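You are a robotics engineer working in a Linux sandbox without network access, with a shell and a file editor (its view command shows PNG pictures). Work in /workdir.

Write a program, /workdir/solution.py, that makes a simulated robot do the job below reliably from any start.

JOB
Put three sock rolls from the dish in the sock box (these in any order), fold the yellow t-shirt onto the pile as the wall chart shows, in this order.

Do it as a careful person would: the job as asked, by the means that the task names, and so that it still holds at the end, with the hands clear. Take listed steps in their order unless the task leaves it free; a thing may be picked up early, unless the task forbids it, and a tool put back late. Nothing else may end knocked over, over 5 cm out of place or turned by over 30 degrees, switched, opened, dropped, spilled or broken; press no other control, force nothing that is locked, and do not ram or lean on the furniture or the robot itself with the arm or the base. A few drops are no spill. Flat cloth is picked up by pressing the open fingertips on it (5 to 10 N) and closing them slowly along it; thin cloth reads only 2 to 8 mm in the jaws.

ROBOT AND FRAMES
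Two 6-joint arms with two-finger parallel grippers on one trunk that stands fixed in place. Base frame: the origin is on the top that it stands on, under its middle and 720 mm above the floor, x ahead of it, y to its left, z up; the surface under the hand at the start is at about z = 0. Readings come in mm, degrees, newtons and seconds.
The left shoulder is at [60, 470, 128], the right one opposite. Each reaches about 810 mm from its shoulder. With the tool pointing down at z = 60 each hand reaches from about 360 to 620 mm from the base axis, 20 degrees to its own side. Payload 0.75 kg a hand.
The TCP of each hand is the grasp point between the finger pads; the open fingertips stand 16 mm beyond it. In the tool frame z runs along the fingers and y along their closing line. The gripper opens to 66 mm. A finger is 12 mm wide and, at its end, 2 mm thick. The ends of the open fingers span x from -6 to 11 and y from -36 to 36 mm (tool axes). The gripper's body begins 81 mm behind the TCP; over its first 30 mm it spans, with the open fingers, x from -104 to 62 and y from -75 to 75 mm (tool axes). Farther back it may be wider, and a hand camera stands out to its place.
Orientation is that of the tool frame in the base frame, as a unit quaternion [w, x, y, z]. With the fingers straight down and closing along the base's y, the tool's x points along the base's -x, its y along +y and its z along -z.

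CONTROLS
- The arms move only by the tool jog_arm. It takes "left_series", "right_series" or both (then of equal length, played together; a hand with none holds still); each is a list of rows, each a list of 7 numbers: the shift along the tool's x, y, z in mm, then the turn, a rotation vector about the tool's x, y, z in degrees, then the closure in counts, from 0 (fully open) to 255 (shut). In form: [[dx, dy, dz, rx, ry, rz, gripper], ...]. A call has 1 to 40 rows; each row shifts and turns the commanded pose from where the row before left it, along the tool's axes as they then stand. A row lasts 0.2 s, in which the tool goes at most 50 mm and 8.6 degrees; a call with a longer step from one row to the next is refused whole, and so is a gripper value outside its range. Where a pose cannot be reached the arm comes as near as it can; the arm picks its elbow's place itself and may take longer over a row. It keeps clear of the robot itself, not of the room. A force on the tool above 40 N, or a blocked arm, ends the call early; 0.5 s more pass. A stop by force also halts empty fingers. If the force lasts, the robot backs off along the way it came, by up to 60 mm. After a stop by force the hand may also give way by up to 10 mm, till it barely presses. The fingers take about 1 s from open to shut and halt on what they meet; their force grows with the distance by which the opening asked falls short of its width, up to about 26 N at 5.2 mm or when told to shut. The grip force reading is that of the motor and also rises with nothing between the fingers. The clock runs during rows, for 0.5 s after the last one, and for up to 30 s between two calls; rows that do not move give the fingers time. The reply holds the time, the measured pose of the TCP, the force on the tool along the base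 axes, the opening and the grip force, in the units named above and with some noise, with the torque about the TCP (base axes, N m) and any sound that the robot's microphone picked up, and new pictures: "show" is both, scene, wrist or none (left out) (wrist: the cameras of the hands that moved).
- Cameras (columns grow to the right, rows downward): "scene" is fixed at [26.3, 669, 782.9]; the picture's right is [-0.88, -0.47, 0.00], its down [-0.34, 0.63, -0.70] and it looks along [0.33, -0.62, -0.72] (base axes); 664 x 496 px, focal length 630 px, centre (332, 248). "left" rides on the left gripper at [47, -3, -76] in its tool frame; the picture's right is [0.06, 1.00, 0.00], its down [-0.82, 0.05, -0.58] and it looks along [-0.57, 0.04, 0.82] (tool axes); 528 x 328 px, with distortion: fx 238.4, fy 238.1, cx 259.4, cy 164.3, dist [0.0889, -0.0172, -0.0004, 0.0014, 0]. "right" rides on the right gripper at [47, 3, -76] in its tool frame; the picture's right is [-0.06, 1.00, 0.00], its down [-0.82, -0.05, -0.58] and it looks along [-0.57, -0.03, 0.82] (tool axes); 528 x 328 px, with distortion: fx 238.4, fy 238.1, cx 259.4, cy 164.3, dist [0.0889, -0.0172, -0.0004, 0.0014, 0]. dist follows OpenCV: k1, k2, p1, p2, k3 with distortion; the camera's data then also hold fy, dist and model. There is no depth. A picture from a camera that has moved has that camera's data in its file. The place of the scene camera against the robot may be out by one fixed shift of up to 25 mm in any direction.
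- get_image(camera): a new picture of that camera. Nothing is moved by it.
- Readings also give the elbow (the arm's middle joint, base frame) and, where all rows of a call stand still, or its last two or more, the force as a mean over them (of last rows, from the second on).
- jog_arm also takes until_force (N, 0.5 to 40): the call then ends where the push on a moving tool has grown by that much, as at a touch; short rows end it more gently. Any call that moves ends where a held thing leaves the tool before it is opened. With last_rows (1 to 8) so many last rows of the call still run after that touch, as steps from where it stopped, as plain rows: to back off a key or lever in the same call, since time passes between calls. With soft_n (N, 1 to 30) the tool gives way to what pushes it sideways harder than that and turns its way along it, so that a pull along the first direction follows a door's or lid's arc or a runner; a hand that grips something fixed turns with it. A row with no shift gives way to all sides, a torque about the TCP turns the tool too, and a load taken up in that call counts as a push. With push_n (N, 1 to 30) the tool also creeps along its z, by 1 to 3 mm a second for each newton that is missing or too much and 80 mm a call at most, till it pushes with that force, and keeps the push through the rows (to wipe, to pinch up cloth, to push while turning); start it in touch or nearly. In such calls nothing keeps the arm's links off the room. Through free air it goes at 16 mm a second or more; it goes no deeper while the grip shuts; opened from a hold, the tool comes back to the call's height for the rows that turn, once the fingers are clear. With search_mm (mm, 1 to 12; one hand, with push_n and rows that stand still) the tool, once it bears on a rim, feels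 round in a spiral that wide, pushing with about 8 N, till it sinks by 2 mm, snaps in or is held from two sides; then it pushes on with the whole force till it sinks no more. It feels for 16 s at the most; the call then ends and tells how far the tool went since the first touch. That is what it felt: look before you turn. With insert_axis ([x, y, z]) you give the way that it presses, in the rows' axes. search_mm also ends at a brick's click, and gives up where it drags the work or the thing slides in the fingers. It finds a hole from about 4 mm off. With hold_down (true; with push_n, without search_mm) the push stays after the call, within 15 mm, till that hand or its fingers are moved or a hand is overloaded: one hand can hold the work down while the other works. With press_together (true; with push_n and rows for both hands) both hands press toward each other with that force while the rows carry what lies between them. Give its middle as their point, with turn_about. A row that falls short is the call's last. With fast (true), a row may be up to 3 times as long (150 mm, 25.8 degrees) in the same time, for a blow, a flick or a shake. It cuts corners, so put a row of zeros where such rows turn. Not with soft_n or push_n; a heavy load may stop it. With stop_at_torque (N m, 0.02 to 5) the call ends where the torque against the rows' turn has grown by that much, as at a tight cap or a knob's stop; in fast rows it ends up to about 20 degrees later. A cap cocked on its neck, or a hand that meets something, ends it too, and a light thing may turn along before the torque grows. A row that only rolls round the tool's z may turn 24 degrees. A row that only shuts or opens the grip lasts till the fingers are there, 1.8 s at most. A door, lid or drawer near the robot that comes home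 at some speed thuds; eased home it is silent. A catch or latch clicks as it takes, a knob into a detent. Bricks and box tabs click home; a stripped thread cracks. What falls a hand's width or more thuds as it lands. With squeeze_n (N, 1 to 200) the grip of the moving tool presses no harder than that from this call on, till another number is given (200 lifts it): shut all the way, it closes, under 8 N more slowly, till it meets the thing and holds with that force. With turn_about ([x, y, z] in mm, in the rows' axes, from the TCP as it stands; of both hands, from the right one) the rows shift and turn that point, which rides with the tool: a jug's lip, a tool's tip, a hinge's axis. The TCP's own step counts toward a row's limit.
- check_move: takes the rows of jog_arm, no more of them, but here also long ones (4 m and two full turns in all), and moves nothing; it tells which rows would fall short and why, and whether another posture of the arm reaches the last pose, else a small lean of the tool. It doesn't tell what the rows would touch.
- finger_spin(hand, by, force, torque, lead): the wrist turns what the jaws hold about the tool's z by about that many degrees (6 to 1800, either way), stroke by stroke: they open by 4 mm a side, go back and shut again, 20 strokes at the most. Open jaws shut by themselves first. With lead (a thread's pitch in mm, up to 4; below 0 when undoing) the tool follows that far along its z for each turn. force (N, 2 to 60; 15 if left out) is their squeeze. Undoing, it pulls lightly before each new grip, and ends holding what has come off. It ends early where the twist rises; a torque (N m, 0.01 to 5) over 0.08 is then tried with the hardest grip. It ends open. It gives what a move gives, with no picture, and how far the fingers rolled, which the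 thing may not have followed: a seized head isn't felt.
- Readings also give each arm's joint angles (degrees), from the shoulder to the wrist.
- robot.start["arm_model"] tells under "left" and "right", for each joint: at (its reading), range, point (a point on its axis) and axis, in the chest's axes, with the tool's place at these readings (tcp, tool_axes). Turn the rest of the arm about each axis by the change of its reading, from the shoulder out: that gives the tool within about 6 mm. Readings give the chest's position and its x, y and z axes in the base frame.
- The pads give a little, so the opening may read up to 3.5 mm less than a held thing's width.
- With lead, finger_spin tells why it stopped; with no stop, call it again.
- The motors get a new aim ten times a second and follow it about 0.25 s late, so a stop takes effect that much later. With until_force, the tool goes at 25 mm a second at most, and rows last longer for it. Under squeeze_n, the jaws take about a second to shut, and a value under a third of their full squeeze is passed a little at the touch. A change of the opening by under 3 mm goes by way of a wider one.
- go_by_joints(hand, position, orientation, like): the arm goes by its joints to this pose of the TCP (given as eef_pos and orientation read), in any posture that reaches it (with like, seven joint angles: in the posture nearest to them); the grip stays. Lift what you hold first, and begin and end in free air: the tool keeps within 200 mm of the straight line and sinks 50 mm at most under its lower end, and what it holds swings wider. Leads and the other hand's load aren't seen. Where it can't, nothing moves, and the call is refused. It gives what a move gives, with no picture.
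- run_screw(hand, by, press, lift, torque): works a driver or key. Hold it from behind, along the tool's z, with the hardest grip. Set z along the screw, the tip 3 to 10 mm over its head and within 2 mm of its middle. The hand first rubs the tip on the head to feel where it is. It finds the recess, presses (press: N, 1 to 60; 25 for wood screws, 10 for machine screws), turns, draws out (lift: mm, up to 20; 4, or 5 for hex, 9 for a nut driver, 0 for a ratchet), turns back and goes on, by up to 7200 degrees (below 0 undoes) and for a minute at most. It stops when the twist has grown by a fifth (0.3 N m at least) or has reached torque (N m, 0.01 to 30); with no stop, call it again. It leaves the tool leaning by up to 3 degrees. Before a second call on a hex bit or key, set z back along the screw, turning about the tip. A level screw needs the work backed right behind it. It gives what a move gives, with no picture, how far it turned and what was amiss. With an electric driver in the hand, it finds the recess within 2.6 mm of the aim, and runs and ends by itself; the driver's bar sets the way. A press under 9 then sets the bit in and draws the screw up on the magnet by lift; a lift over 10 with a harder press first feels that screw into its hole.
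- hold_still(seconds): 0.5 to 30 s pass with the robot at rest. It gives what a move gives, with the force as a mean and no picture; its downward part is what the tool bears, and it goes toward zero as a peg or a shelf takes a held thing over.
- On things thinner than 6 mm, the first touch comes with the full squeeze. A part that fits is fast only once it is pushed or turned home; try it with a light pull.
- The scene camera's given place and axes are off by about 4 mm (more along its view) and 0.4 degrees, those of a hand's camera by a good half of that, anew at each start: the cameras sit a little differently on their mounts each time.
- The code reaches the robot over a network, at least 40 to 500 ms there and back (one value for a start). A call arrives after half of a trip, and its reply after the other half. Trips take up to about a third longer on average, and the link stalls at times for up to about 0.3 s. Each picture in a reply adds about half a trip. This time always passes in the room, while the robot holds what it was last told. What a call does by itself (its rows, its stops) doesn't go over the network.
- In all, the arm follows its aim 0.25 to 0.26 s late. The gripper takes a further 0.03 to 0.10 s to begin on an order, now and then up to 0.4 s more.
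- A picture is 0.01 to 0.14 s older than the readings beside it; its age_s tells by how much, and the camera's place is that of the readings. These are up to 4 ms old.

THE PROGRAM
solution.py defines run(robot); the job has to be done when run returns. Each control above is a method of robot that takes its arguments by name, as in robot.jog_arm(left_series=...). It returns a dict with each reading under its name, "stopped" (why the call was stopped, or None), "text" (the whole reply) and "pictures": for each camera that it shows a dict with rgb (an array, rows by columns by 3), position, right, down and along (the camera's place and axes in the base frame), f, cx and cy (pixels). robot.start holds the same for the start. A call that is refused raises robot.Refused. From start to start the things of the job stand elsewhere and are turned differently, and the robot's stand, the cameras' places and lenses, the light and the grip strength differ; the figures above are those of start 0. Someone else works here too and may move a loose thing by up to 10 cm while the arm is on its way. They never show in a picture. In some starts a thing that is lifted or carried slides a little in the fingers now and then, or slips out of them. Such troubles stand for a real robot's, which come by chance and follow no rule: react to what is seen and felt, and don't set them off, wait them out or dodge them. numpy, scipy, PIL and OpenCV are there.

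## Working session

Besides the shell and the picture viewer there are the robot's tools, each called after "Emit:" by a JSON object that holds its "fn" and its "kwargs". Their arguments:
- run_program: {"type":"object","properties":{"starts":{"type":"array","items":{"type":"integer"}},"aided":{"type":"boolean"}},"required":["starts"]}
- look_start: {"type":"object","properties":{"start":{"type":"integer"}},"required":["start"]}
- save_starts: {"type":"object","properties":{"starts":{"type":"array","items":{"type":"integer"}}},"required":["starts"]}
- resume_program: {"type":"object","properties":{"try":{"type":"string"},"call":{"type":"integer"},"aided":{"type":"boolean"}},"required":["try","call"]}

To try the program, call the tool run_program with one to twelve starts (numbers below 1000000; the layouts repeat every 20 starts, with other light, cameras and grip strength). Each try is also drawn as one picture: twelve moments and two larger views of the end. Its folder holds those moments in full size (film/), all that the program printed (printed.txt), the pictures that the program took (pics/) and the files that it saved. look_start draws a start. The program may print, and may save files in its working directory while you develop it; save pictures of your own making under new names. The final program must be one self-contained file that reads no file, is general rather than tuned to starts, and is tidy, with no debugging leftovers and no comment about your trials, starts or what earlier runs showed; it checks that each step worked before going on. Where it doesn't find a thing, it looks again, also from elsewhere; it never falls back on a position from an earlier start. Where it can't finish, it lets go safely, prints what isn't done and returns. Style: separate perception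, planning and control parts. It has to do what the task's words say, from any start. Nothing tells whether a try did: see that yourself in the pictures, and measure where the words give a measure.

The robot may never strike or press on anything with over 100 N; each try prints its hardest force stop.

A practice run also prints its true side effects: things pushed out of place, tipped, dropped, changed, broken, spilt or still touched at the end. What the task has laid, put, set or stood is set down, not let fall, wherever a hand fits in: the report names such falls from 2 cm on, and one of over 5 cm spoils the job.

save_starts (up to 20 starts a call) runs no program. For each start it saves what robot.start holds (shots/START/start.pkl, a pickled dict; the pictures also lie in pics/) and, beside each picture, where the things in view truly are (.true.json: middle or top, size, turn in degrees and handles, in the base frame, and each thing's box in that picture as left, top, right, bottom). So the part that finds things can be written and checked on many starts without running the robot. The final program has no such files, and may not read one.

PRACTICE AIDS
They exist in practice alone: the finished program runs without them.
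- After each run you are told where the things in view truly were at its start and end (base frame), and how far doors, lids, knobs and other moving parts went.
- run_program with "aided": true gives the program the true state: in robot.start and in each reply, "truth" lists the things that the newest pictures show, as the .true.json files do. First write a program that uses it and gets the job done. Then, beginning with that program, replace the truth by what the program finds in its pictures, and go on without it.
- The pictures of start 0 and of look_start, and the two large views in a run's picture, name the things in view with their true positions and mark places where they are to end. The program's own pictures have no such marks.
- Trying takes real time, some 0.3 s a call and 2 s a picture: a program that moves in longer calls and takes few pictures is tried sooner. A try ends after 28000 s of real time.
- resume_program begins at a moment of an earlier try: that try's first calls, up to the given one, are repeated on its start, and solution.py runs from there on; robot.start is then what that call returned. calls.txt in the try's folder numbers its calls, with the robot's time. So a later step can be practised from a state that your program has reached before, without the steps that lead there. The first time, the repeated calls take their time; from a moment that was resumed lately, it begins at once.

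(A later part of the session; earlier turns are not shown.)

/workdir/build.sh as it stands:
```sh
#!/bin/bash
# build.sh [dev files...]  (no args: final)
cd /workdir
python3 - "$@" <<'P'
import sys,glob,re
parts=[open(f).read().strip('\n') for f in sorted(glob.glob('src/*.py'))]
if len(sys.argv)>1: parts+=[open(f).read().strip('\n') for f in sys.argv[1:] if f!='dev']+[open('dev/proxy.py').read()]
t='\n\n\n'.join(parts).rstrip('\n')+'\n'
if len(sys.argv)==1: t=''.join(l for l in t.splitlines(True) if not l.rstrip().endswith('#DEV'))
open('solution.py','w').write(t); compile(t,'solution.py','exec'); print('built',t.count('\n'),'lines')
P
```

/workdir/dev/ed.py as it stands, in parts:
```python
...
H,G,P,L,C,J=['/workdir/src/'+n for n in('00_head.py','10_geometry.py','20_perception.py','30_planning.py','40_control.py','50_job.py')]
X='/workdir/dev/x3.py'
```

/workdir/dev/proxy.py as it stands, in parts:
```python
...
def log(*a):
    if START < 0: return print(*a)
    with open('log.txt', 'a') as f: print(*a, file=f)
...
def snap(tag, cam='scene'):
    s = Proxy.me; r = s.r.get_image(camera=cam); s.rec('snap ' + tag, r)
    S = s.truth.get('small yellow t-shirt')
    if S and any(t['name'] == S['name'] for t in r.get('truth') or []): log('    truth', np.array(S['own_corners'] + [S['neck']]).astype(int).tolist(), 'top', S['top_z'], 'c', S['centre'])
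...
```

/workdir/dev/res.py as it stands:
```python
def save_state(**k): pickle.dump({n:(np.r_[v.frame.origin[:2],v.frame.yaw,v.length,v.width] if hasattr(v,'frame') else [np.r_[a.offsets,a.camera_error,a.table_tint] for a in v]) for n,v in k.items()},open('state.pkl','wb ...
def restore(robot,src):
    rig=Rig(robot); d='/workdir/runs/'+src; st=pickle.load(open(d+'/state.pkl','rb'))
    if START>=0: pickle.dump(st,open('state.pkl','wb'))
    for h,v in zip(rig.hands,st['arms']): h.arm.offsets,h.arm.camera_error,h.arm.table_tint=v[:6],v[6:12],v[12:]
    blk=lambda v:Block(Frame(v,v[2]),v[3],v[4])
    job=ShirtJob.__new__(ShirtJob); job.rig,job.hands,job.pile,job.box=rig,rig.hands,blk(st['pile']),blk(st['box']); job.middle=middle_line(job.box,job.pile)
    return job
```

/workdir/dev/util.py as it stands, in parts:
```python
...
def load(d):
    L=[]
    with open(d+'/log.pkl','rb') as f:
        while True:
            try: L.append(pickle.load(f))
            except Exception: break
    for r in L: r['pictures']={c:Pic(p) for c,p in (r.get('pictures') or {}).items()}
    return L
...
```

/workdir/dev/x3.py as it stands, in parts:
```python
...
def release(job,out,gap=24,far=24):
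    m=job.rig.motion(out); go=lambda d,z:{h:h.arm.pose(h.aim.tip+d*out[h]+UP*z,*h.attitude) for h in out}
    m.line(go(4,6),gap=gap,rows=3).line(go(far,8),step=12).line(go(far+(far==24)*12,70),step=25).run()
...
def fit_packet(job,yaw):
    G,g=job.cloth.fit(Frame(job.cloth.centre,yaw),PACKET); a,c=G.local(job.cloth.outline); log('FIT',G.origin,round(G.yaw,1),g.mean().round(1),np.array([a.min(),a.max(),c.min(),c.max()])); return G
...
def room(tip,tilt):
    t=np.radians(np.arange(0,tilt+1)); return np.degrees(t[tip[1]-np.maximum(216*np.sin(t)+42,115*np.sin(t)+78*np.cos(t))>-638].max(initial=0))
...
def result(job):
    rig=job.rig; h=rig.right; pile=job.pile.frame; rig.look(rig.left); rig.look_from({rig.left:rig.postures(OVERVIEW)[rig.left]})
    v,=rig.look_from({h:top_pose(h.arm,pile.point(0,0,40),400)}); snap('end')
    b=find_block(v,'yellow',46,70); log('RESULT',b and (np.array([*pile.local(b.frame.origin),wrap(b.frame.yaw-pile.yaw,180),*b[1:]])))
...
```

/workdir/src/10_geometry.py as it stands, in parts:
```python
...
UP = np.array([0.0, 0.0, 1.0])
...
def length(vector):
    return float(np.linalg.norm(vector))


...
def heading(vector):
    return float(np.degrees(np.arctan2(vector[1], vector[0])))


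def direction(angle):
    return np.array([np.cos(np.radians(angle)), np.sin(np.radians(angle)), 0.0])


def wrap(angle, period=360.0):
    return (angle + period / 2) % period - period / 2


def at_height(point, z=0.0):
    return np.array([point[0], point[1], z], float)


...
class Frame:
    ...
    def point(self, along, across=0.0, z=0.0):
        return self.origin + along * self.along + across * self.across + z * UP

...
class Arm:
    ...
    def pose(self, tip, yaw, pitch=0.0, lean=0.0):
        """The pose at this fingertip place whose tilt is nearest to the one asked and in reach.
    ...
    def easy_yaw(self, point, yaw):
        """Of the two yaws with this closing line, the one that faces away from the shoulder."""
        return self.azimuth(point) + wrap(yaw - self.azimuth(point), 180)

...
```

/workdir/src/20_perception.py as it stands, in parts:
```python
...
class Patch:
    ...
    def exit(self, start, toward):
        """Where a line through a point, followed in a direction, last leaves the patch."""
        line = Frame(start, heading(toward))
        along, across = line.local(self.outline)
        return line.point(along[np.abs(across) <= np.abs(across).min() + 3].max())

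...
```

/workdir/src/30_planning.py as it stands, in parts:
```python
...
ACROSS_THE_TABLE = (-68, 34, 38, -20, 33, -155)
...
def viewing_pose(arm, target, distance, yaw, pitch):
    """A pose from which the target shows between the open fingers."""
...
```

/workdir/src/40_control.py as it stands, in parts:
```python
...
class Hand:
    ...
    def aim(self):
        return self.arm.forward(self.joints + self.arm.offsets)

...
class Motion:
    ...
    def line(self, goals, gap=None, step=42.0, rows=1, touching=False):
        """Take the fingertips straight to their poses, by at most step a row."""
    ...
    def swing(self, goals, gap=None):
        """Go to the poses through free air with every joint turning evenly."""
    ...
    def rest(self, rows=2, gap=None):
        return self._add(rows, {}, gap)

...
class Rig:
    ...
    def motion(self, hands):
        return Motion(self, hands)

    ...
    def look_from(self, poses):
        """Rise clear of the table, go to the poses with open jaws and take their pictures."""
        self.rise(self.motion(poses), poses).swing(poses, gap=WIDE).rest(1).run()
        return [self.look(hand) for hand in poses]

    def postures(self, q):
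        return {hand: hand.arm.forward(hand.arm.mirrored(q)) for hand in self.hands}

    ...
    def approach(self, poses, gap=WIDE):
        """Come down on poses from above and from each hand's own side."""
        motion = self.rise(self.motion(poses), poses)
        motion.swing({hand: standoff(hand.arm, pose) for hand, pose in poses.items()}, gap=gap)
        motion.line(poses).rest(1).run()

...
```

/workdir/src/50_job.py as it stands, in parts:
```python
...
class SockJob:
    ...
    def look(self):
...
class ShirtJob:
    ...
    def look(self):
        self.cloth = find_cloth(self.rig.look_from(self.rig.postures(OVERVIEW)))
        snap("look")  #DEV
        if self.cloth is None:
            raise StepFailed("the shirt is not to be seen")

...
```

View /workdir/tmp/m.png

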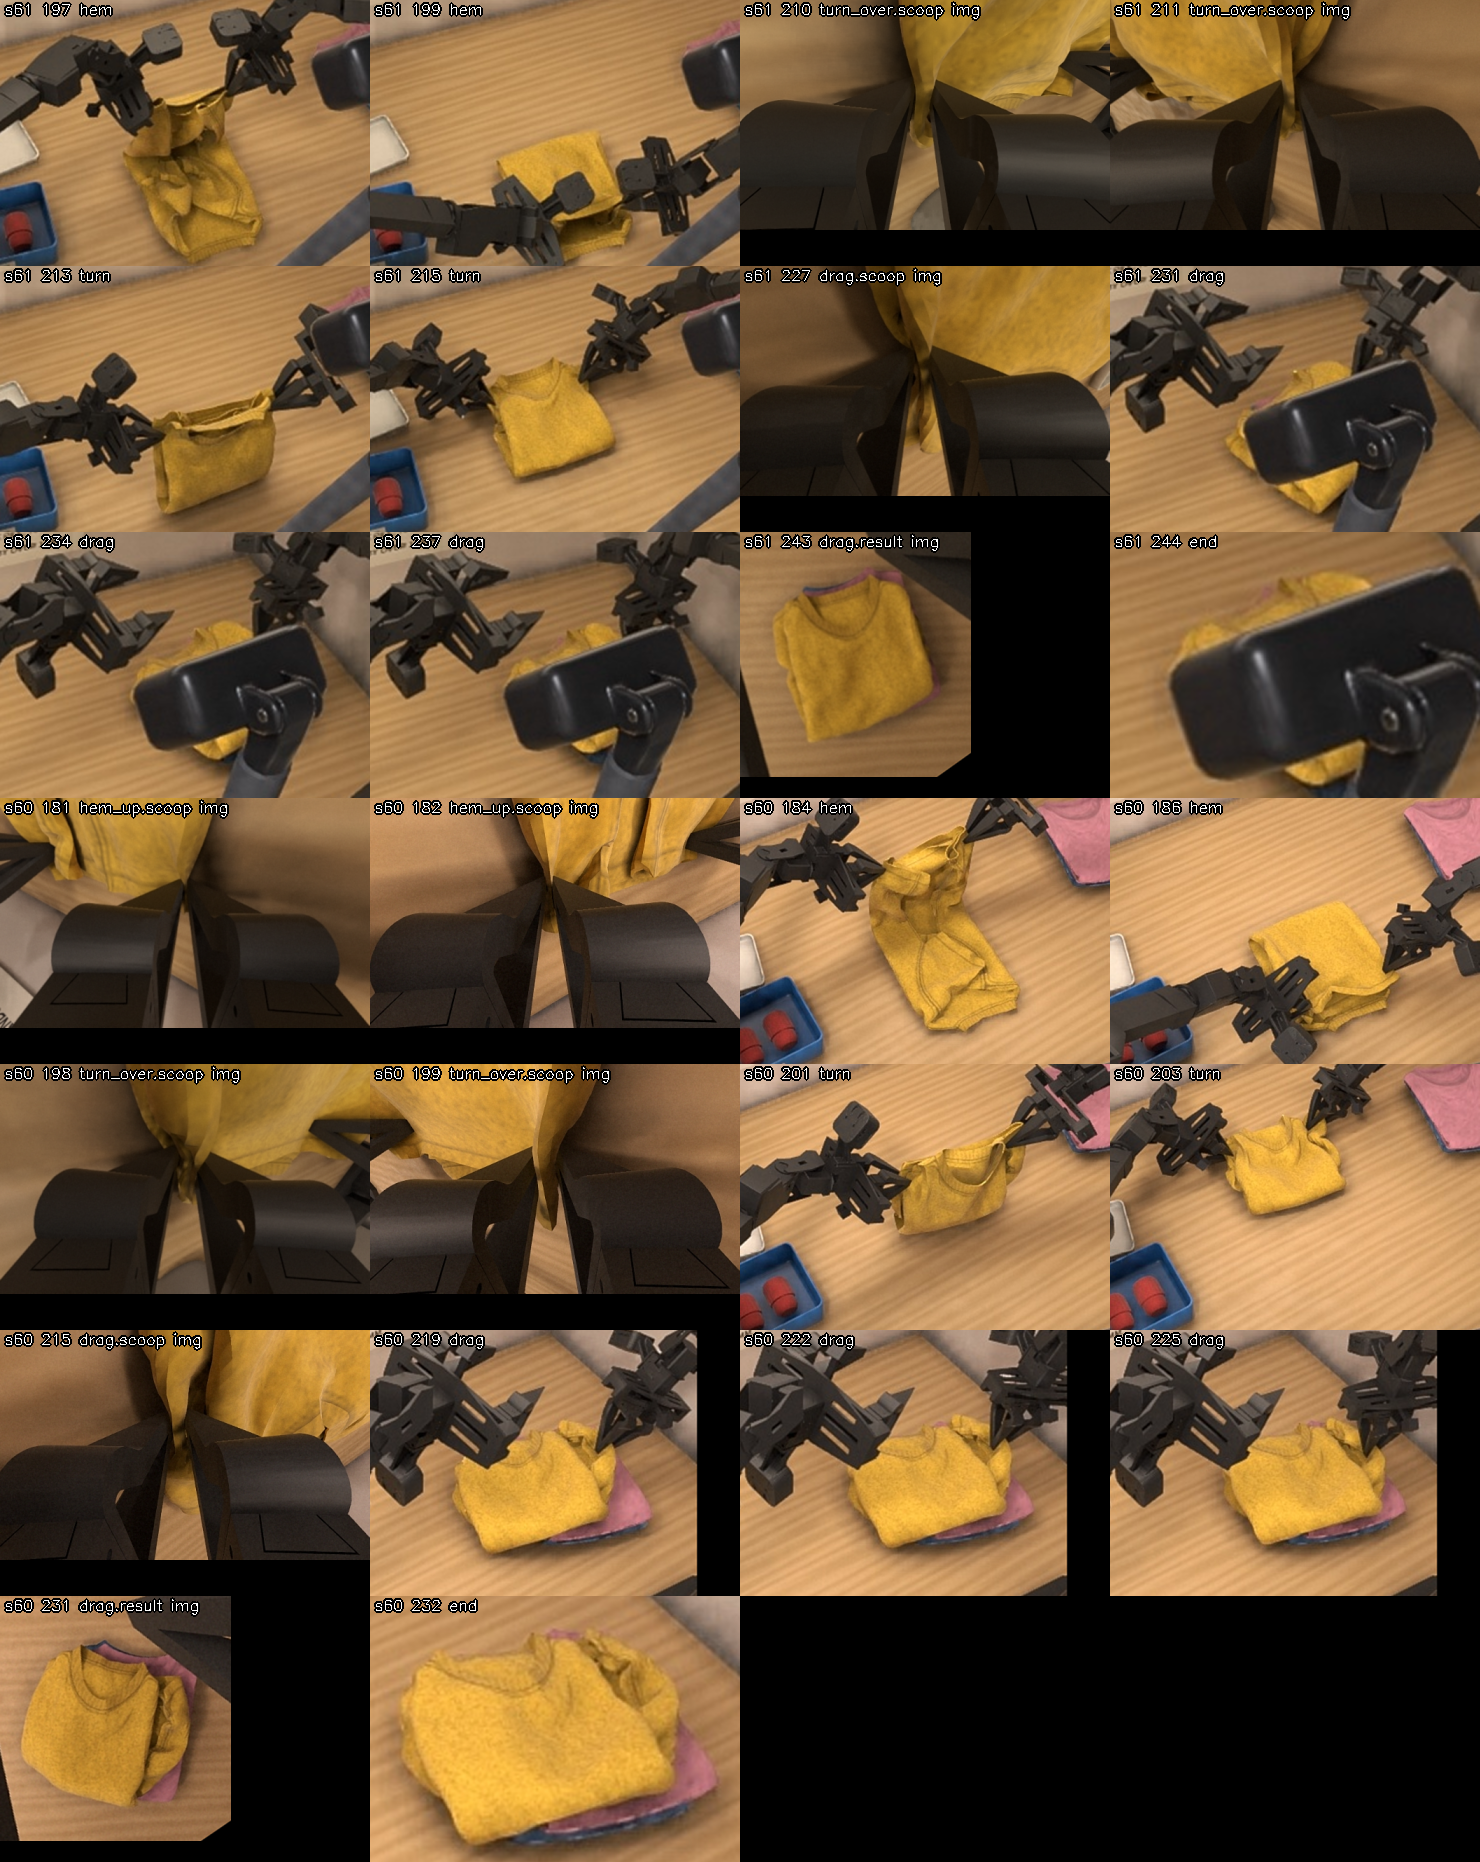

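```bash
cd /workdir && ls runs | head -20; nproc; free -g | head -2; cat dev/fold2.py | cut -c1-220; grep -n "def " dev/x1.py dev/x2.py dev/fold1.py | cut -c1-120; grep -n "^16[0-5] " runs/012_start57/log.txt | cut -c1-200; sed -n 158,166p runs/012_start57/calls.txt | cut -c1-150; tail -2 runs/012_start61/log.txt | cut -c1-100; grep -o "real[0-9]*" runs/012_start61/log.txt | tail -1
```

```text
002_start4
002_start5
003_start1
003_start13
003_start2
003_start3
003_start6
003_start8
004_start1
004_start2
004_start3
004_start7
005_start2
006_start2
007_start20
007_start21
007_start22
007_start23
007_start24
007_start25
2
               total        used        free      shared  buff/cache   available
Mem:               3           0           3           0           0           3
SG={'left':1,'right':-1}
def frame(b):
    K=b.K; o=(K[0]+K[1])/2*[1,1,0]; v=unit((K[4]-o)*[1,1,0]); u=np.cross([0,0,1],v); return o,u,v
def kp(b,h,i):
    K=b.K; return (K[i] if (K[i][1]-K[i+1][1])*SG[h]>0 else K[i+1])*[1,1,0]
def brief(b): log('    K',b.K.astype(int).tolist(),'top',b.S['top_z'],'c',b.S['centre'],b.S['lies_open'])
def yawfor(h,p,n):
    y=ang(n)+90
    return y if abs(wrap(y-azim(h,p)))<=90 else y+180
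def epinch(b,T,out=10,show='wrist',t0=0,z=0,hi=90,f=12,yaw=None):
    """T: hand -> (edge point, outward normal, depth)"""
    w={h:min(66,T[h][2]+out) for h in T}; I={h:P3(e-n*d,z) for h,(e,n,d) in T.items()}; C={h:I[h]+T[h][1]*w[h]/2 for h in T}
    Y={h:yawfor(h,C[h],T[h][1]) if yaw is None else yaw for h in T}
    O=lambda h,p:(auto(h,p,Y[h],None,t0) if abs(wrap(Y[h]-azim(h,p)))<55 else lean(h,p,Y[h]))
    b.path('press',[{h:(C[h]+[0,0,hi],O(h,C[h]+[0,0,hi]),G(w[h])) for h in T},{h:(C[h]+[0,0,25],O(h,C[h]),None) for h in T},dict({h:(C[h]-[0,0,7],None,None) for h in T},step=12),{'n':2}],show)
    dz={h:np.array([0,0,np.clip(b.F(h)[2]-f,-10,6)/1.2]) for h in T}
    b.path('close',[{h:(b.p[h]+dz[h],None,None) for h in T},dict({h:(b.p[h]+dz[h]+I[h]-C[h],None,255) for h in T},n=6),{'n':2}],show)
    return I
def arc(a,c,n=8,z1=14,k=.85):
    r=np.linalg.norm(c-a)/2
    return [a+(c-a)*(1-np.cos(t))/2+[0,0,k*r*np.sin(t)+12+(z1-12)*t/np.pi] for t in np.linspace(0,np.pi,n+1)[1:]]
def fold1(b,h,P,Q,y,z1=14):
    C=arc(P,Q,8,z1); d=unit(Q-P)
    b.path('fold',[{h:(c,lean(h,c,y),None)} for c in C]+[{'n':1}],'both')
    E=[C[-1]+d*10,C[-1]+d*45,C[-1]+d*45+[0,0,60],P+[0,0,130]]
    b.path('open',[dict({h:(e,lean(h,e,y),G(20))},n=3) for e in E],'scene'); brief(b)
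def hemup(b,L=195,a=68,dep=22):
    o,u,v=b.fr; K=b.K; o=o+v*((K[0]+K[1])/2-o)@v*0+v*(((K[0]+K[1])/2-o)@v)
    y={h:ang(v)-90*SG[h] for h in SG}
    E={h:o+u*SG[h]*a for h in SG}
    b.go('turn',**{h:(P3(E[h]+u*SG[h]*90+v*60,150),ori(y[h],30),None) for h in SG})
    P=epinch(b,{h:(E[h],-v,dep) for h in SG},t0=25); Q={h:E[h]+v*(2*L-dep) for h in SG}
    C={h:arc(P[h],Q[h],10,28,.72) for h in SG}
    def R(h,i): return rv(u*35*min(1,(i+1)/7))@ori(y[h],25+20*min(1,(i+1)/7))
    log([reach(h,C[h][9],R(h,9),600) for h in SG])
    b.path('hem',[dict({h:(C[h][i],auto(h,C[h][i],y[h],None,25),None) for h in SG},n=2) for i in range(10)],'both')
    b.path('open',[dict({h:(C[h][-1]+e+u*SG[h]*e[2],auto(h,C[h][-1]+e,y[h],None,25),G(22)) for h in SG},n=3) for e in (v*11,v*55,v*55+[0,0,70])],'scene'); brief(b)
dev/x1.py:2:def edge_arc(job,plan,fold,ztop=14):
dev/x1.py:10:def sleeves(job,S):
dev/x1.py:12:    def at(v,u,z,pitch=28): return {h:h.arm.pose(S.point(v,0,z)+u*out[h],heading(-out[h]),pitch) for h in H
dev/x1.py:33:def sides(job,S):
dev/x1.py:40:def hem_up(job,S):
dev/x1.py:50:def carry(job,F):
dev/x1.py:69:def run(robot):
dev/x2.py:2:def side_pose(arm,tip,inward,tilt,camera,roll=0.0):
dev/x2.py:6:def edge_fold(job,plan,goal,z,stroke):
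dev/x2.py:15:def sides(job,S):
dev/x2.py:23:def strip(job,S):
dev/x2.py:26:def scoop(job,edges,camera,tilt,gap,inside,share,z=0):
dev/x2.py:29:    def at(d,h,g): return {H:side_pose(H.arm,at_height(p,z+h+s*g/2)+i*(d+c*g/2)-drift[H],i,tilt,camera) for
dev/x2.py:35:def pat(job,h,spots,yaw,z=0):
dev/x2.py:40:def roll_over(job,out,path,u,camera,tag):
dev/x2.py:47:def release(job,out,gap=24):
dev/x2.py:50:def hem_up(job,F):
dev/x2.py:56:def packet(job,F):
dev/x2.py:58:def turn_over(job,F,x):
dev/x2.py:70:def fit_packet(job,G):
dev/x2.py:72:def drag(job,G):
dev/x2.py:84:def result(job):
dev/fold1.py:1:def frame(b):
dev/fold1.py:3:def arc(a,c,n=8,z1=14,k=.85):
dev/fold1.py:6:def side(b,o,u,v,sg,f=88):
dev/fold1.py:15:def hemup(b,o,u,v,L=195,a=65):
206:160 hem_up.look img  
207:161 hem_up.look img  
208:162 snap look  
211:163 spin.approach r23 t300.9 real895  | l [204 227 622] e[-3  2  2] F[2 1 1] w66.1 | r [448 -70  70] e[-1 -3 -5] F[ -8 -10  -2] w66.1
212:164 fold.spin r8 t303.1 real929  | l [203 227 623] e[-3  2  2] F[2 0 0] w66.1 | r [453 -64  11] e[ 4  3 10] F[ 3  3 12] w65.8
213:165 fold.spin r12 t306.2 real972  | l [203 228 623] e[-4  2  2] F[1 0 0] w66.1 | r [366 -70  14] e[ 6  3 13] F[6 7 6] w65.8
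158 288.9 s jog_arm
159 294.9 s jog_arm
160 295.0 s get_image
161 295.2 s get_image
162 295.5 s get_image
163 300.9 s jog_arm
164 303.1 s jog_arm
165 306.2 s jog_arm
166 309.2 s jog_arm
    truth [[475, -363, 43], [486, -480, 45], [361, -427, 67], [340, -395, 59], [485, -422, 43]] top 
RESULT [ -0.7   2.  -89.1 191.6 189.8]
real1282
```

```bash
cd /workdir && python3 dev/show.py '012*' 4 .5 'scene:snap look$:2:3'
```

```text
12
```

View /workdir/tmp/m.png

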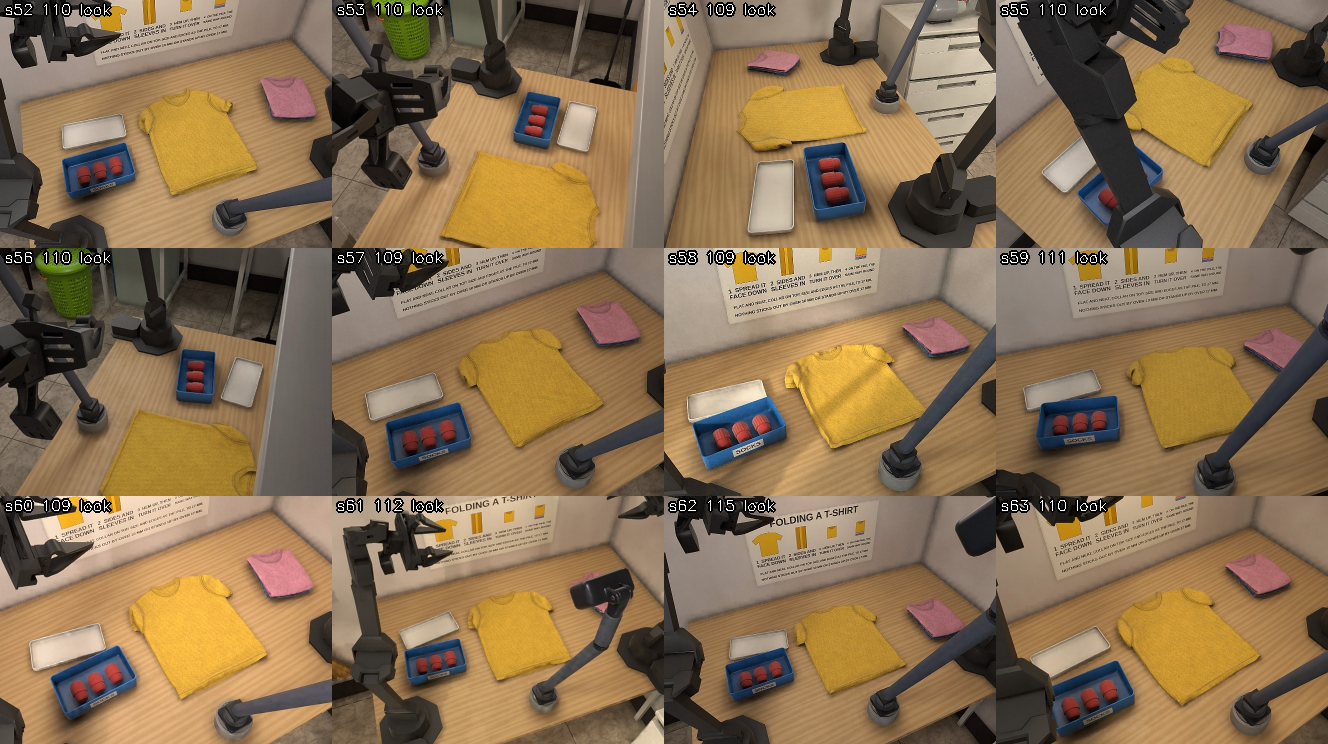

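```bash
cd /workdir && cat dev/fake.py | head -70 && python3 - <<'E'
import pickle
print(pickle.load(open('runs/012_start57/state.pkl','rb')))
E
```

```text
"""kinematic smoke test"""
import sys,time; sys.path.insert(0,'/workdir/dev')
from util import *
import solution as S
st=pickle.load(open('/workdir/shots/2/start.pkl','rb'))
class Fake:
    Refused=KeyError
    def __init__(s):
        s.start=dict(st); s.p={h:np.array(st[h+'_eef_pos']) for h in('left','right')}; s.R={h:q2R(st[h+'_orientation']) for h in s.p}; s.w={h:66 for h in s.p}; s.t=0; s.truth={'small yellow t-shirt':{'centre':[0,-70,0]}}; s.q={}
    def jog_arm(s,**k):
        tr={h:[(s.p[h],s.R[h])] for h in s.p}
        for h in s.p:
            rows=k.get(h+'_series',[]); assert len(rows)<=40; A=S.Arm(1 if h=='left' else -1)
            for r in rows:
                assert np.linalg.norm(r[:3])<=50 and np.linalg.norm(r[3:6])<=8.6 and 0<=r[6]<=255
                s.p[h]=s.p[h]+s.R[h]@r[:3]; s.R[h]=s.R[h]@S.turn(*r[3:6]); s.w[h]=max(66*(1-r[6]/255),36 if s.p[h][1]>225 and h=='left' and W['shirt']<0 else 3)
                q=A.inverse(S.Pose(s.p[h]+s.R[h]@S.TIP,s.R[h]))
                if max(abs(q[5]),abs(q[3]))>172 or q[4]>125 or q[4]<8 or q[1]>69 or (h in s.q and np.abs(q-s.q[h]).max()>35):
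                    f=sys._getframe(3); print('  JOINT',h,q.round(),s.q[h].round(),f.f_code.co_name,f.f_back.f_code.co_name,f.f_back.f_back.f_code.co_name)
                s.q[h]=q; tr[h].append((s.p[h],s.R[h]))
        B=np.array([[0,0,10,8],[0,0,-40,30],[0,55,-96,22],[0,-55,-96,22],[-82,0,-100,25],[55,0,-85,30],[0,0,-130,40],[0,0,-200,40]],float); worst=999
        for i in range(max(map(len,tr.values()))):
            C=[]
            for h in tr:
                p,R=tr[h][min(i,len(tr[h])-1)]; A=S.Arm(1 if h=='left' else -1); q=A.inverse(S.Pose(p+R@S.TIP,R)); e=A.shoulder+A.UPPER*(S.turn(z=q[0])@S.turn(y=q[1]+A.SLANT))[:,2]
                c=p+B[:,:3]@R.T; C.append(np.r_[c,np.linspace(c[-1],e,7)[1:]])
            rad=np.r_[B[:,3],[35]*6]; worst=min(worst,(np.linalg.norm(C[0][:,None]-C[1],axis=2)-rad-rad[:,None]).min(),*[(np.hypot(*c.T[:2])-rad-40).min()+.1 for c in C],*[(690-c[:,0]-rad).min() for c in C],(C[1][:,1]-rad+645).min())
        if worst<12: f=sys._getframe(3); print('  NEAR',round(worst),f.f_code.co_name,f.f_back.f_code.co_name,f.f_back.f_back.f_code.co_name,*s.p.values())
        s.t+=.8+.2*len(k.get('left_series') or k['right_series']); r={'stopped':None,'text':''}
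        for h in s.p: r.update({h+'_eef_pos':s.p[h].tolist(),h+'_orientation':np.roll(Rot.from_matrix(s.R[h]).as_quat(),1).tolist(),h+'_width':s.w[h],h+'_wrist_force':[0,0,12]})
        return r
    def get_image(s,camera):
        h=camera; p=dict(st['pictures'][h]); M=s.R[h]@q2R(st[h+'_orientation']).T
        p['position']=s.p[h]+M@(p['position']-st[h+'_eef_pos'])
        for k in('right','down','along'): p[k]=M@p[k]
        return {'pictures':{h:p}}
W={}
def poly(F,pts):
    pts=pts+[(a,-b) for a,b in pts[::-1]]; m=np.zeros(S.GRID.shape[:2],np.uint8)
    cv2.fillPoly(m,[np.array([((F.point(*p)-S.GRID[0,0])/S.CELL)[1::-1] for p in pts]).round().astype(np.int32)],1); return m
def rect(x,y,yaw,l,w): return poly(S.Frame((x,y),yaw),[(-l/2,w/2),(l/2,w/2)])
FLAT=[(0,156),(258,156),(240,175),(300,225),(392,133),(428,55),(415,1)]
def top_view(view,colour,z=0):
    if colour=='blue': m=rect(280,320,90,220,130)
    if colour=='pink': m=poly(S.Frame(W['pile'][:2],W['pile'][2]),[(-114,94),(100,94),(114,55),(100,1)])
    if colour=='red': m=sum(rect(280,320+56*(i-1),0,64,40) if i<W['socks'] else rect(450,250+72*i,0,64,40) for i in range(3))
    if colour=='yellow':
        F=W['F']; seq=[rect(280,-60,60,190,150),poly(S.Frame((300,-40),0),[(0,156),(200,165),(240,220),(260,220)]),poly(F,FLAT)]+[poly(F,FLAT)]*bool(getattr(S,'P',{}).get('shoulder'))+[poly(F,[(0,92),(410,92),(428,55),(415,1)]),poly(F,[(203,92),(410,92),(428,55),(415,1)])]
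        seq+=[rect(270,-70,0,220,186)]*(F.yaw==0)+[rect(394,-40,0,220,186)]; m=seq[min(W['shirt'],len(seq)-1)]
    return (m>0).astype(np.int8)*2-1
if __name__=='__main__':
    S.top_view=top_view; S.calibrate=lambda *a:999; S.snap=lambda *a:0; S.log=print if len(sys.argv)>2 else lambda *a:0
    _l,_p=S.ShirtJob.look,S.SockJob.put
    def l(s): W['shirt']+=1; _l(s)
    def p(s): _p(s); W['socks']+=1
    S.ShirtJob.look,S.SockJob.put=l,p
    for k in range(6):
         S.START=-[12,11,10,9,8,7][k]; k=[0,1,3,2,1,0][k]; W.update(shirt=int(sys.argv[1]),socks=0,F=S.Frame((135,-40),0) if k%2 else S.Frame((572,-40),180),pile=[(282,-434,-3),(440,-450,-31),(400,-445,20),(301,-461,14)][k]); t=time.time(); f=Fake(); S._run(f); print(k,'sim',f.t,'cpu',time.time()-t)
    import resource; print(resource.getrusage(0).ru_maxrss/1024,'MB')
{'arms': [array([-2.68921701,  0.30314603, -0.61741688,  5.73012657, -1.80165777,
        0.49760844, -0.00901714, -0.08054962, -0.08919631,  3.12151783,
        2.24386079,  0.11575797,  0.26644111,  0.40293223]), array([-1.26749123,  0.0635253 , -0.29782007,  2.13171069,  2.42057737,
        4.26642039,  0.28526923,  0.06646964,  0.08420082, -0.53831949,
       -1.2979829 ,  0.25089805,  0.26585943,  0.38446689])], 'pile': array([ 402.01822271, -451.93934083,  -15.13057648,  214.76019159,
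        181.25116771]), 'box': array([276.39026724, 311.75672049,  80.07879535, 215.86821898,
       123.97039887])}
```

```bash
cd /workdir && python3 - <<'E'
import re
t=open('dev/x3.py').read()
open('dev/lib3.py','w').write(t[:t.index('def run(robot)')])
E
cat > dev/x4.py <<'E'
def watch(job,target,dist=330,yaw=-50,pitch=35):
    h=job.rig.left; job.rig.look_from({h:viewing_pose(h.arm,target,dist,yaw,pitch)})
def both(job,tag): job.rig.look(job.rig.left); snap(tag)
def side_grip(job,e,o,depth,gap,tilt):
    rig=job.rig; h=rig.right; yaw=h.arm.easy_yaw(e,heading(o)+90); sg=-np.sign(direction(yaw+90)@o); s,c=np.sin(np.radians(tilt)),np.cos(np.radians(tilt)); drift=np.zeros(3)
    at=lambda z,g,d=depth:{h:h.arm.pose(at_height(e,z-s*g/2)-o*(d-c*g/2)-drift,yaw,0,sg*tilt)}   # z: inner finger
    rig.approach(at(90,gap),gap=gap); rig.look(h)
    rig.motion([h]).line(at(55,gap),step=14).rest(1).run(); drift=np.clip(h.tip-h.aim.tip,-7,7)
    rig.motion([h]).line(at(0,gap),step=12).rest().run(); rig.look(h); rig.look(rig.left)
    rig.motion([h]).line(at(-3,0),gap=0,rows=9,touching=True).rest().run(squeeze_n=200); rig.look(h); rig.look(rig.left)
    return yaw
def run(robot):
    job=restore(robot,'012_start57'); rig=job.rig; h=rig.right; pile=job.pile.frame
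    job.look(); G=fit_packet(job,0); e=job.cloth.exit(G.point(0),G.across); f=job.cloth.exit(G.point(0),-G.across); D=26
    watch(job,e,300,-35,35)
    side_grip(job,e,G.across,D,46,10)
    R=length(e-f)-D; m=rig.motion([h])
    for t in(10,30,50,70,90):
        m.line({h:h.arm.pose(f+G.across*R*np.cos(np.radians(t))+UP*(10+R*np.sin(np.radians(t))),G.yaw,0,-min(40,90-t))},step=30)
        if t in(50,90): m.run(); both(job,'turn'); m=rig.motion([h])
    L=pile.point(0,92); m.line({h:h.arm.pose(L+pile.across*30+UP*(R+48),pile.yaw)},step=25).run()
    rig.look_from({rig.left:rig.postures(ACROSS_THE_TABLE)[rig.left]}); snap('turn'); m=rig.motion([h])
    for t in(10,30,45,60,72,81):
        p=L-pile.across*(R*np.sin(np.radians(t)))+UP*(44+R*np.cos(np.radians(t)))
        m.line({h:h.arm.pose(p,pile.yaw,0,room(p-12*pile.across,min(t,45)))},step=22)
        if t in(30,60,81): m.run(); both(job,'turn'); m=rig.motion([h])
    release(job,{h:-pile.across},28,14); result(job)
E
./build.sh dev/res.py dev/lib3.py dev/x4.py
```

```text
built 1332 lines
```

Emit:
{"fn": "resume_program", "kwargs": {"try": "012_start57", "call": 162, "aided": true}}

```text
start 57: the program ran to its end; ended at 346 s after 41 calls; force stops 0; side effects: none; picture: runs/013_start57/film.png
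truly, at the start (base frame, mm): sock roll middle [446.0, 257.0, 22.0], turned -89.0 degrees; sock box top [273.0, 311.0, 4.0], turned -99.0 degrees; sock roll middle [453.0, 329.0, 22.0], turned -96.0 degrees; sock roll middle [461.0, 400.0, 22.0], turned -103.0 degrees; small yellow t-shirt middle [282.0, -69.0, 32.0], its own corners (two of the hem, then the upper outer ends) [[361.0, -65.0, 1.0], [289.0, -73.0, 1.0], [233.0, 29.0, 1.0], [337.0, -146.0, 1.0]], the middle of its top edge [198.0, -47.0, 5.0], 20% lying open; folded pink t-shirt middle [410.0, -452.0, 31.0], turned -105.0 degrees; folded blue t-shirt middle [417.0, -463.0, 10.0], turned -108.0 degrees; sock box middle [273.0, 311.0, 28.0], turned -99.0 degrees; dish middle [453.0, 329.0, 8.0], turned -96.0 degrees
truly, at the end (base frame, mm): sock roll middle [260.0, 273.0, 22.0], turned -99.0 degrees; sock box top [271.0, 325.0, 4.0], turned -100.0 degrees; sock roll middle [267.0, 329.0, 22.0], turned -100.0 degrees; sock roll middle [278.0, 380.0, 22.0], turned -100.0 degrees; small yellow t-shirt middle [423.0, -341.0, 39.0], its own corners (two of the hem, then the upper outer ends) [[527.0, -345.0, 5.0], [474.0, -438.0, 53.0], [478.0, -309.0, 14.0], [437.0, -281.0, 9.0]], the middle of its top edge [477.0, -196.0, 18.0], 24% lying open; folded pink t-shirt middle [410.0, -452.0, 31.0], turned -105.0 degrees; folded blue t-shirt middle [417.0, -463.0, 10.0], turned -108.0 degrees
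```

```bash
cd /workdir; grep -v img runs/013_start57/log.txt | sed 's/| l [^|]*//' | cut -c1-130; python3 dev/show.py '013*' 4 .66 'left:(side_grip|both) img' 'right:side_grip img' 'cropp:snap turn:2:'
```

```text
0 start  
1 look r2 t296.6 real1  | r [ 203 -228  623] e[-4 -2  3] F[ -4   0 -11] w66.1
4 snap look  
    truth [[547, -116, 14], [534, -23, 4], [429, -19, 14], [446, -81, 25], [545, -45, 3]] top 49.0 c [435.0, -55.0, 15.0]
FIT [448.8 -65.9   0. ] 0.8 7.3 [-108.   106.1  -91.2   91.2]
5 watch r30 t303.9 real8  | r [ 202 -228  624] e[-4 -2  3] F[-2  0 -6] w66.1
7 side_grip.approach r24 t309.5 real15  | r [447  18  91] e[0 1 5] F[ -7 -13  -2] w45.9
9 side_grip r4 t311.1 real17  | r [447  20  58] e[0 3 7] F[2 2 3] w45.9
10 side_grip r8 t313.3 real25  | r [449  19  10] e[ 1  6 20] F[-4 -3 10] w46.2
13 side_grip r11 t316.5 real43  | r [450   0   9] e[ 2  9 19] F[ 0  3 10] w3.6
16  r8 t319.1 real58  | r [449 -52 124] e[0 5 5] F[ 3  7 -1] w3.4
18 snap turn  
    truth [[551, -115, 14], [462, -12, 45], [432, -22, 17], [451, -83, 25], [548, -43, 2]] top 138.0 c [440.0, -63.0, 28.0]
19  r6 t321.3 real69  | r [ 449 -145  158] e[-1  3  6] F[9 8 3] w3.4
21 snap turn  
    truth [[552, -116, 13], [479, -104, 64], [442, -34, 25], [459, -88, 27], [549, -44, 3]] top 172.0 c [446.0, -92.0, 41.0]
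22  r8 t323.9 real82  | r [ 432 -333  197] e[-2  1  7] F[7 3 2] w3.4
23  r24 t329.4 real103  | r [ 430 -334  197] e[-3  0  7] F[4 2 0] w3.4
25 snap turn  
    truth [[541, -327, 2], [473, -298, 106], [419, -216, 45], [459, -233, 13], [469, -140, 2]] top 210.0 c [431.0, -268.0, 59.0]
26  r6 t331.6 real115  | r [ 405 -428  170] e[-2  4  3] F[ 6 -1  1] w3.4
28 snap turn  
    truth [[531, -338, 2], [474, -393, 90], [483, -291, 16], [446, -266, 9], [463, -172, 2]] top 179.0 c [429.0, -317.0, 56.0]
29  r4 t333.4 real128  | r [ 392 -479  118] e[-2  3  3] F[1 0 2] w3.4
31 snap turn  
    truth [[528, -342, 3], [470, -436, 50], [478, -306, 15], [438, -278, 9], [476, -192, 20]] top 127.0 c [425.0, -339.0, 46.0]
32  r4 t335.2 real141  | r [ 388 -494   68] e[-2  4  1] F[ 1 -1  3] w3.4
34 snap turn  
    truth [[527, -344, 4], [473, -438, 54], [478, -311, 14], [437, -282, 9], [481, -201, 25]] top 87.0 c [424.0, -344.0, 40.0]
35 release r7 t337.6 real152  | r [ 384 -510  137] e[-2  2  1] F[ 1  0 -3] w27.4
37 result r16 t341.6 real157  | r [ 385 -511  139] e[-1  1  3] F[ 1  1 -3] w27.4
39 result r18 t346.1 real160  | r [ 449 -417  341] e[-3  0  3] F[ 0  0 -4] w63.8
41 snap end  
    truth [[527, -345, 5], [474, -438, 53], [478, -309, 14], [437, -281, 9], [477, -196, 18]] top 91.0 c [423.0, -341.0, 39.0]
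RESULT [  3.9  91.2 -67.8 255.5 160.7]
14
```

View /workdir/tmp/m.png

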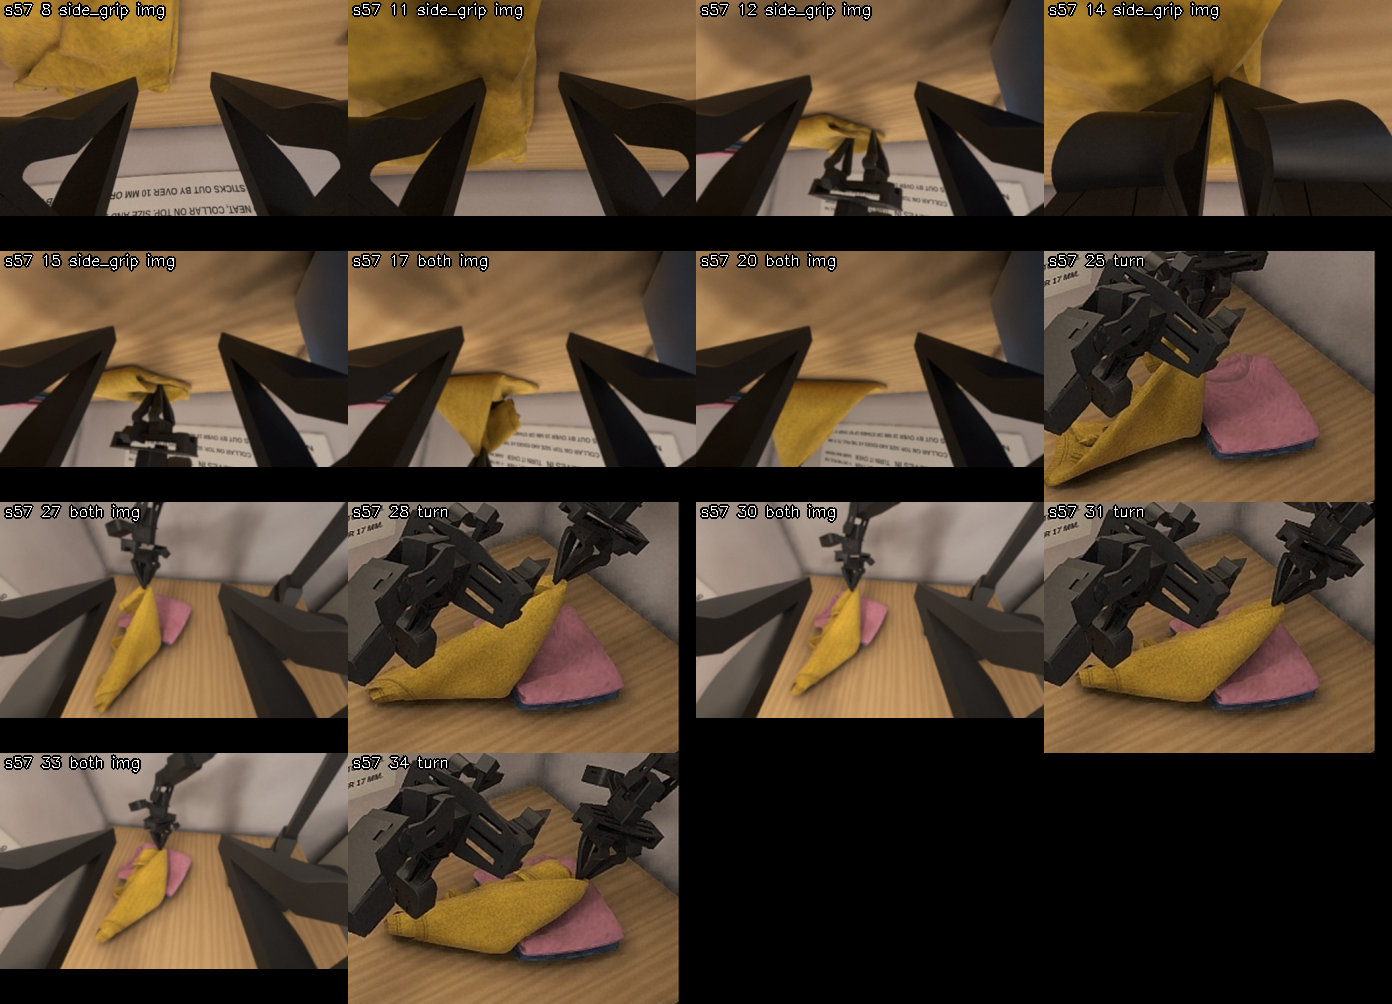

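```bash
cd /workdir && cat > dev/lib4.py <<'E'
def watch(job,target,dist=330,yaw=-50,pitch=35):
    h=job.rig.left; job.rig.look_from({h:viewing_pose(h.arm,target,dist,yaw,pitch)})
def both(job,tag): job.rig.look(job.rig.left); snap(tag)
def bite(job,e,o,steps,look=True):
    """steps: (inner depth, gap, tilt, z of outer tip)"""
    rig=job.rig; h=rig.right; yaw=h.arm.easy_yaw(e,heading(o)+90); sg=-np.sign(direction(yaw+90)@o); drift=np.zeros(3)
    def at(d,g,tilt,z):
        s,c=np.sin(np.radians(tilt)),np.cos(np.radians(tilt)); return {h:h.arm.pose(at_height(e,z+s*g/2)-o*(d-c*g/2)-drift,yaw,0,sg*tilt)}
    d,g,t,z=steps[0]
    rig.approach(at(d,g,t,70),gap=g)
    rig.motion([h]).line(at(d,g,t,35),step=14).rest(1).run(); drift=np.clip(h.tip-h.aim.tip,-7,7)
    rig.motion([h]).line(at(d,g,t,z),step=12).rest().run()
    if look: rig.look(h)
    for s in steps[1:]:
        rig.motion([h]).line(at(*s),gap=s[1],rows=4,touching=True).rest().run(squeeze_n=200)
        if look: rig.look(h)
    return yaw,sg
E
cat > dev/x4.py <<'E'
def run(robot):
    job=restore(robot,'012_start57'); rig=job.rig; h=rig.right; pile=job.pile.frame
    job.look(); G=fit_packet(job,0); e=job.cloth.exit(G.point(0),-G.along); D=30; R=214-D; f=e+214*G.along
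    watch(job,G.point(0,-60,80),520,-75,25)
    yaw,sg=bite(job,e,-G.along,[(D,50,20,-4),(D,24,32,-4),(D,0,35,2)])
    m=rig.motion([h])
    for t in(10,30,50,70,90):
        m.line({h:h.arm.pose(f-G.along*(R*np.cos(np.radians(t))+t/2)+UP*(10+R*np.sin(np.radians(t))),yaw,0,sg*min(40,90-t))},step=30)
        if t in(50,): m.run(); both(job,'turn'); m=rig.motion([h])
    y2=yaw-180+wrap(pile.yaw-G.yaw); L=pile.point(107)
    m.line({h:h.arm.pose(f-G.along*60+UP*(R+50),yaw)}).run(); both(job,'turn')
    rig.motion([h]).swing({h:h.arm.pose(L+pile.along*20+UP*(R+62),y2)}).run()
    rig.look_from({rig.left:rig.postures(ACROSS_THE_TABLE)[rig.left]}); snap('turn'); m=rig.motion([h])
    for t in(10,30,45,60,72,81):
        p=L-pile.along*(R*np.sin(np.radians(t)))+UP*(44+R*np.cos(np.radians(t)))
        m.line({h:h.arm.pose(p,y2,0,-sg*min(t,45))},step=22)
        if t in(30,60,81): m.run(); both(job,'turn'); m=rig.motion([h])
    release(job,{h:-pile.along},28,20); result(job)
E
./build.sh dev/res.py dev/lib3.py dev/lib4.py dev/x4.py
```

```text
built 1342 lines
```

Emit:
{"fn": "resume_program", "kwargs": {"try": "012_start57", "call": 162, "aided": true}}

```text
start 57: the program ran to its end; ended at 352 s after 40 calls; force stops 0; side effects: none; picture: runs/014_start57/film.png
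truly, at the start (base frame, mm): sock roll middle [446.0, 257.0, 22.0], turned -89.0 degrees; sock box top [273.0, 311.0, 4.0], turned -99.0 degrees; sock roll middle [453.0, 329.0, 22.0], turned -96.0 degrees; sock roll middle [461.0, 400.0, 22.0], turned -103.0 degrees; small yellow t-shirt middle [282.0, -69.0, 32.0], its own corners (two of the hem, then the upper outer ends) [[361.0, -65.0, 1.0], [289.0, -73.0, 1.0], [233.0, 29.0, 1.0], [337.0, -146.0, 1.0]], the middle of its top edge [198.0, -47.0, 5.0], 20% lying open; folded pink t-shirt middle [410.0, -452.0, 31.0], turned -105.0 degrees; folded blue t-shirt middle [417.0, -463.0, 10.0], turned -108.0 degrees; sock box middle [273.0, 311.0, 28.0], turned -99.0 degrees; dish middle [453.0, 329.0, 8.0], turned -96.0 degrees
truly, at the end (base frame, mm): sock roll middle [262.0, 259.0, 22.0], turned -99.0 degrees; sock box top [273.0, 311.0, 4.0], turned -99.0 degrees; sock roll middle [269.0, 315.0, 22.0], turned -99.0 degrees; sock roll middle [279.0, 366.0, 22.0], turned -99.0 degrees; small yellow t-shirt middle [416.0, -454.0, 60.0], its own corners (two of the hem, then the upper outer ends) [[480.0, -408.0, 49.0], [506.0, -488.0, 43.0], [525.0, -556.0, 4.0], [404.0, -444.0, 53.0]], the middle of its top edge [508.0, -484.0, 48.0], 26% lying open; folded pink t-shirt middle [410.0, -452.0, 31.0], turned -105.0 degrees; folded blue t-shirt middle [417.0, -463.0, 10.0], turned -108.0 degrees
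```

```bash
cd /workdir; cat > dev/last.sh <<'E'
#!/bin/bash
# last.sh cols scale specs... : log + montage of the newest run
cd /workdir; d=$(ls runs | tail -1); grep -vE " img|snap|truth|^0 start" runs/$d/log.txt | sed -E "s/\| ${HIDE:-l} [^|]*//; s/ real[0-9]+//; s/ +/ /g" | cut -c1-170; python3 dev/show.py $d "$@"
E
chmod +x dev/last.sh; dev/last.sh 4 .66 'right:bite img' 'left:both img' 'crop:snap turn::2' 'cropp:snap turn:2:' 'zoomp:snap end' 'pile:result img'
```

```text
1 look r2 t296.6 | r [ 202 -228 623] e[-4 -2 3] F[ -4 0 -11] w66.1
FIT [449. -65.9 0. ] 0.9 7.5 [-107.9 104. -91.3 91.4]
5 watch r24 t302.6 | r [ 202 -228 623] e[-5 -2 3] F[-2 0 -6] w66.1
7 bite.approach r37 t310.9 | r [347 -69 82] e[-2 -2 4] F[-3 -7 0] w50.1
8 bite r4 t312.3 | r [348 -66 50] e[0 1 7] F[0 2 3] w50.1
9 bite r6 t314.1 | r [348 -66 10] e[ 0 3 12] F[-4 -1 15] w50.1
11 bite r6 t316.9 | r [361 -62 8] e[-1 6 12] F[-5 -1 13] w23.8
13 bite r6 t318.9 | r [373 -64 7] e[ 1 4 11] F[-1 2 6] w6.2
15 r7 t321.2 | r [409 -69 151] e[-3 -3 0] F[ 0 -1 -5] w5.9
18 r9 t324.0 | r [493 -68 237] e[-3 -2 3] F[-1 0 -5] w5.0
21 r25 t330.0 | r [ 524 -486 250] e[ 0 -1 4] F[10 0 3] w4.2
22 r26 t335.8 | r [ 523 -487 251] e[-2 -2 5] F[6 0 1] w4.2
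25 r6 t338.0 | r [ 416 -456 205] e[-1 0 2] F[6 1 2] w4.2
28 r6 t340.2 | r [ 349 -437 137] e[-3 1 1] F[4 1 2] w4.2
31 r4 t342.0 | r [ 328 -431 74] e[-2 2 1] F[-1 2 4] w4.2
34 release r8 t344.6 | r [ 310 -425 143] e[-1 2 1] F[ 1 -1 -4] w28.0
36 result r16 t348.6 | r [ 310 -425 145] e[0 2 3] F[ 2 -1 -4] w28.0
38 result r10 t351.4 | r [ 450 -419 342] e[-2 -2 5] F[-5 1 -4] w65.5
RESULT None
16
```

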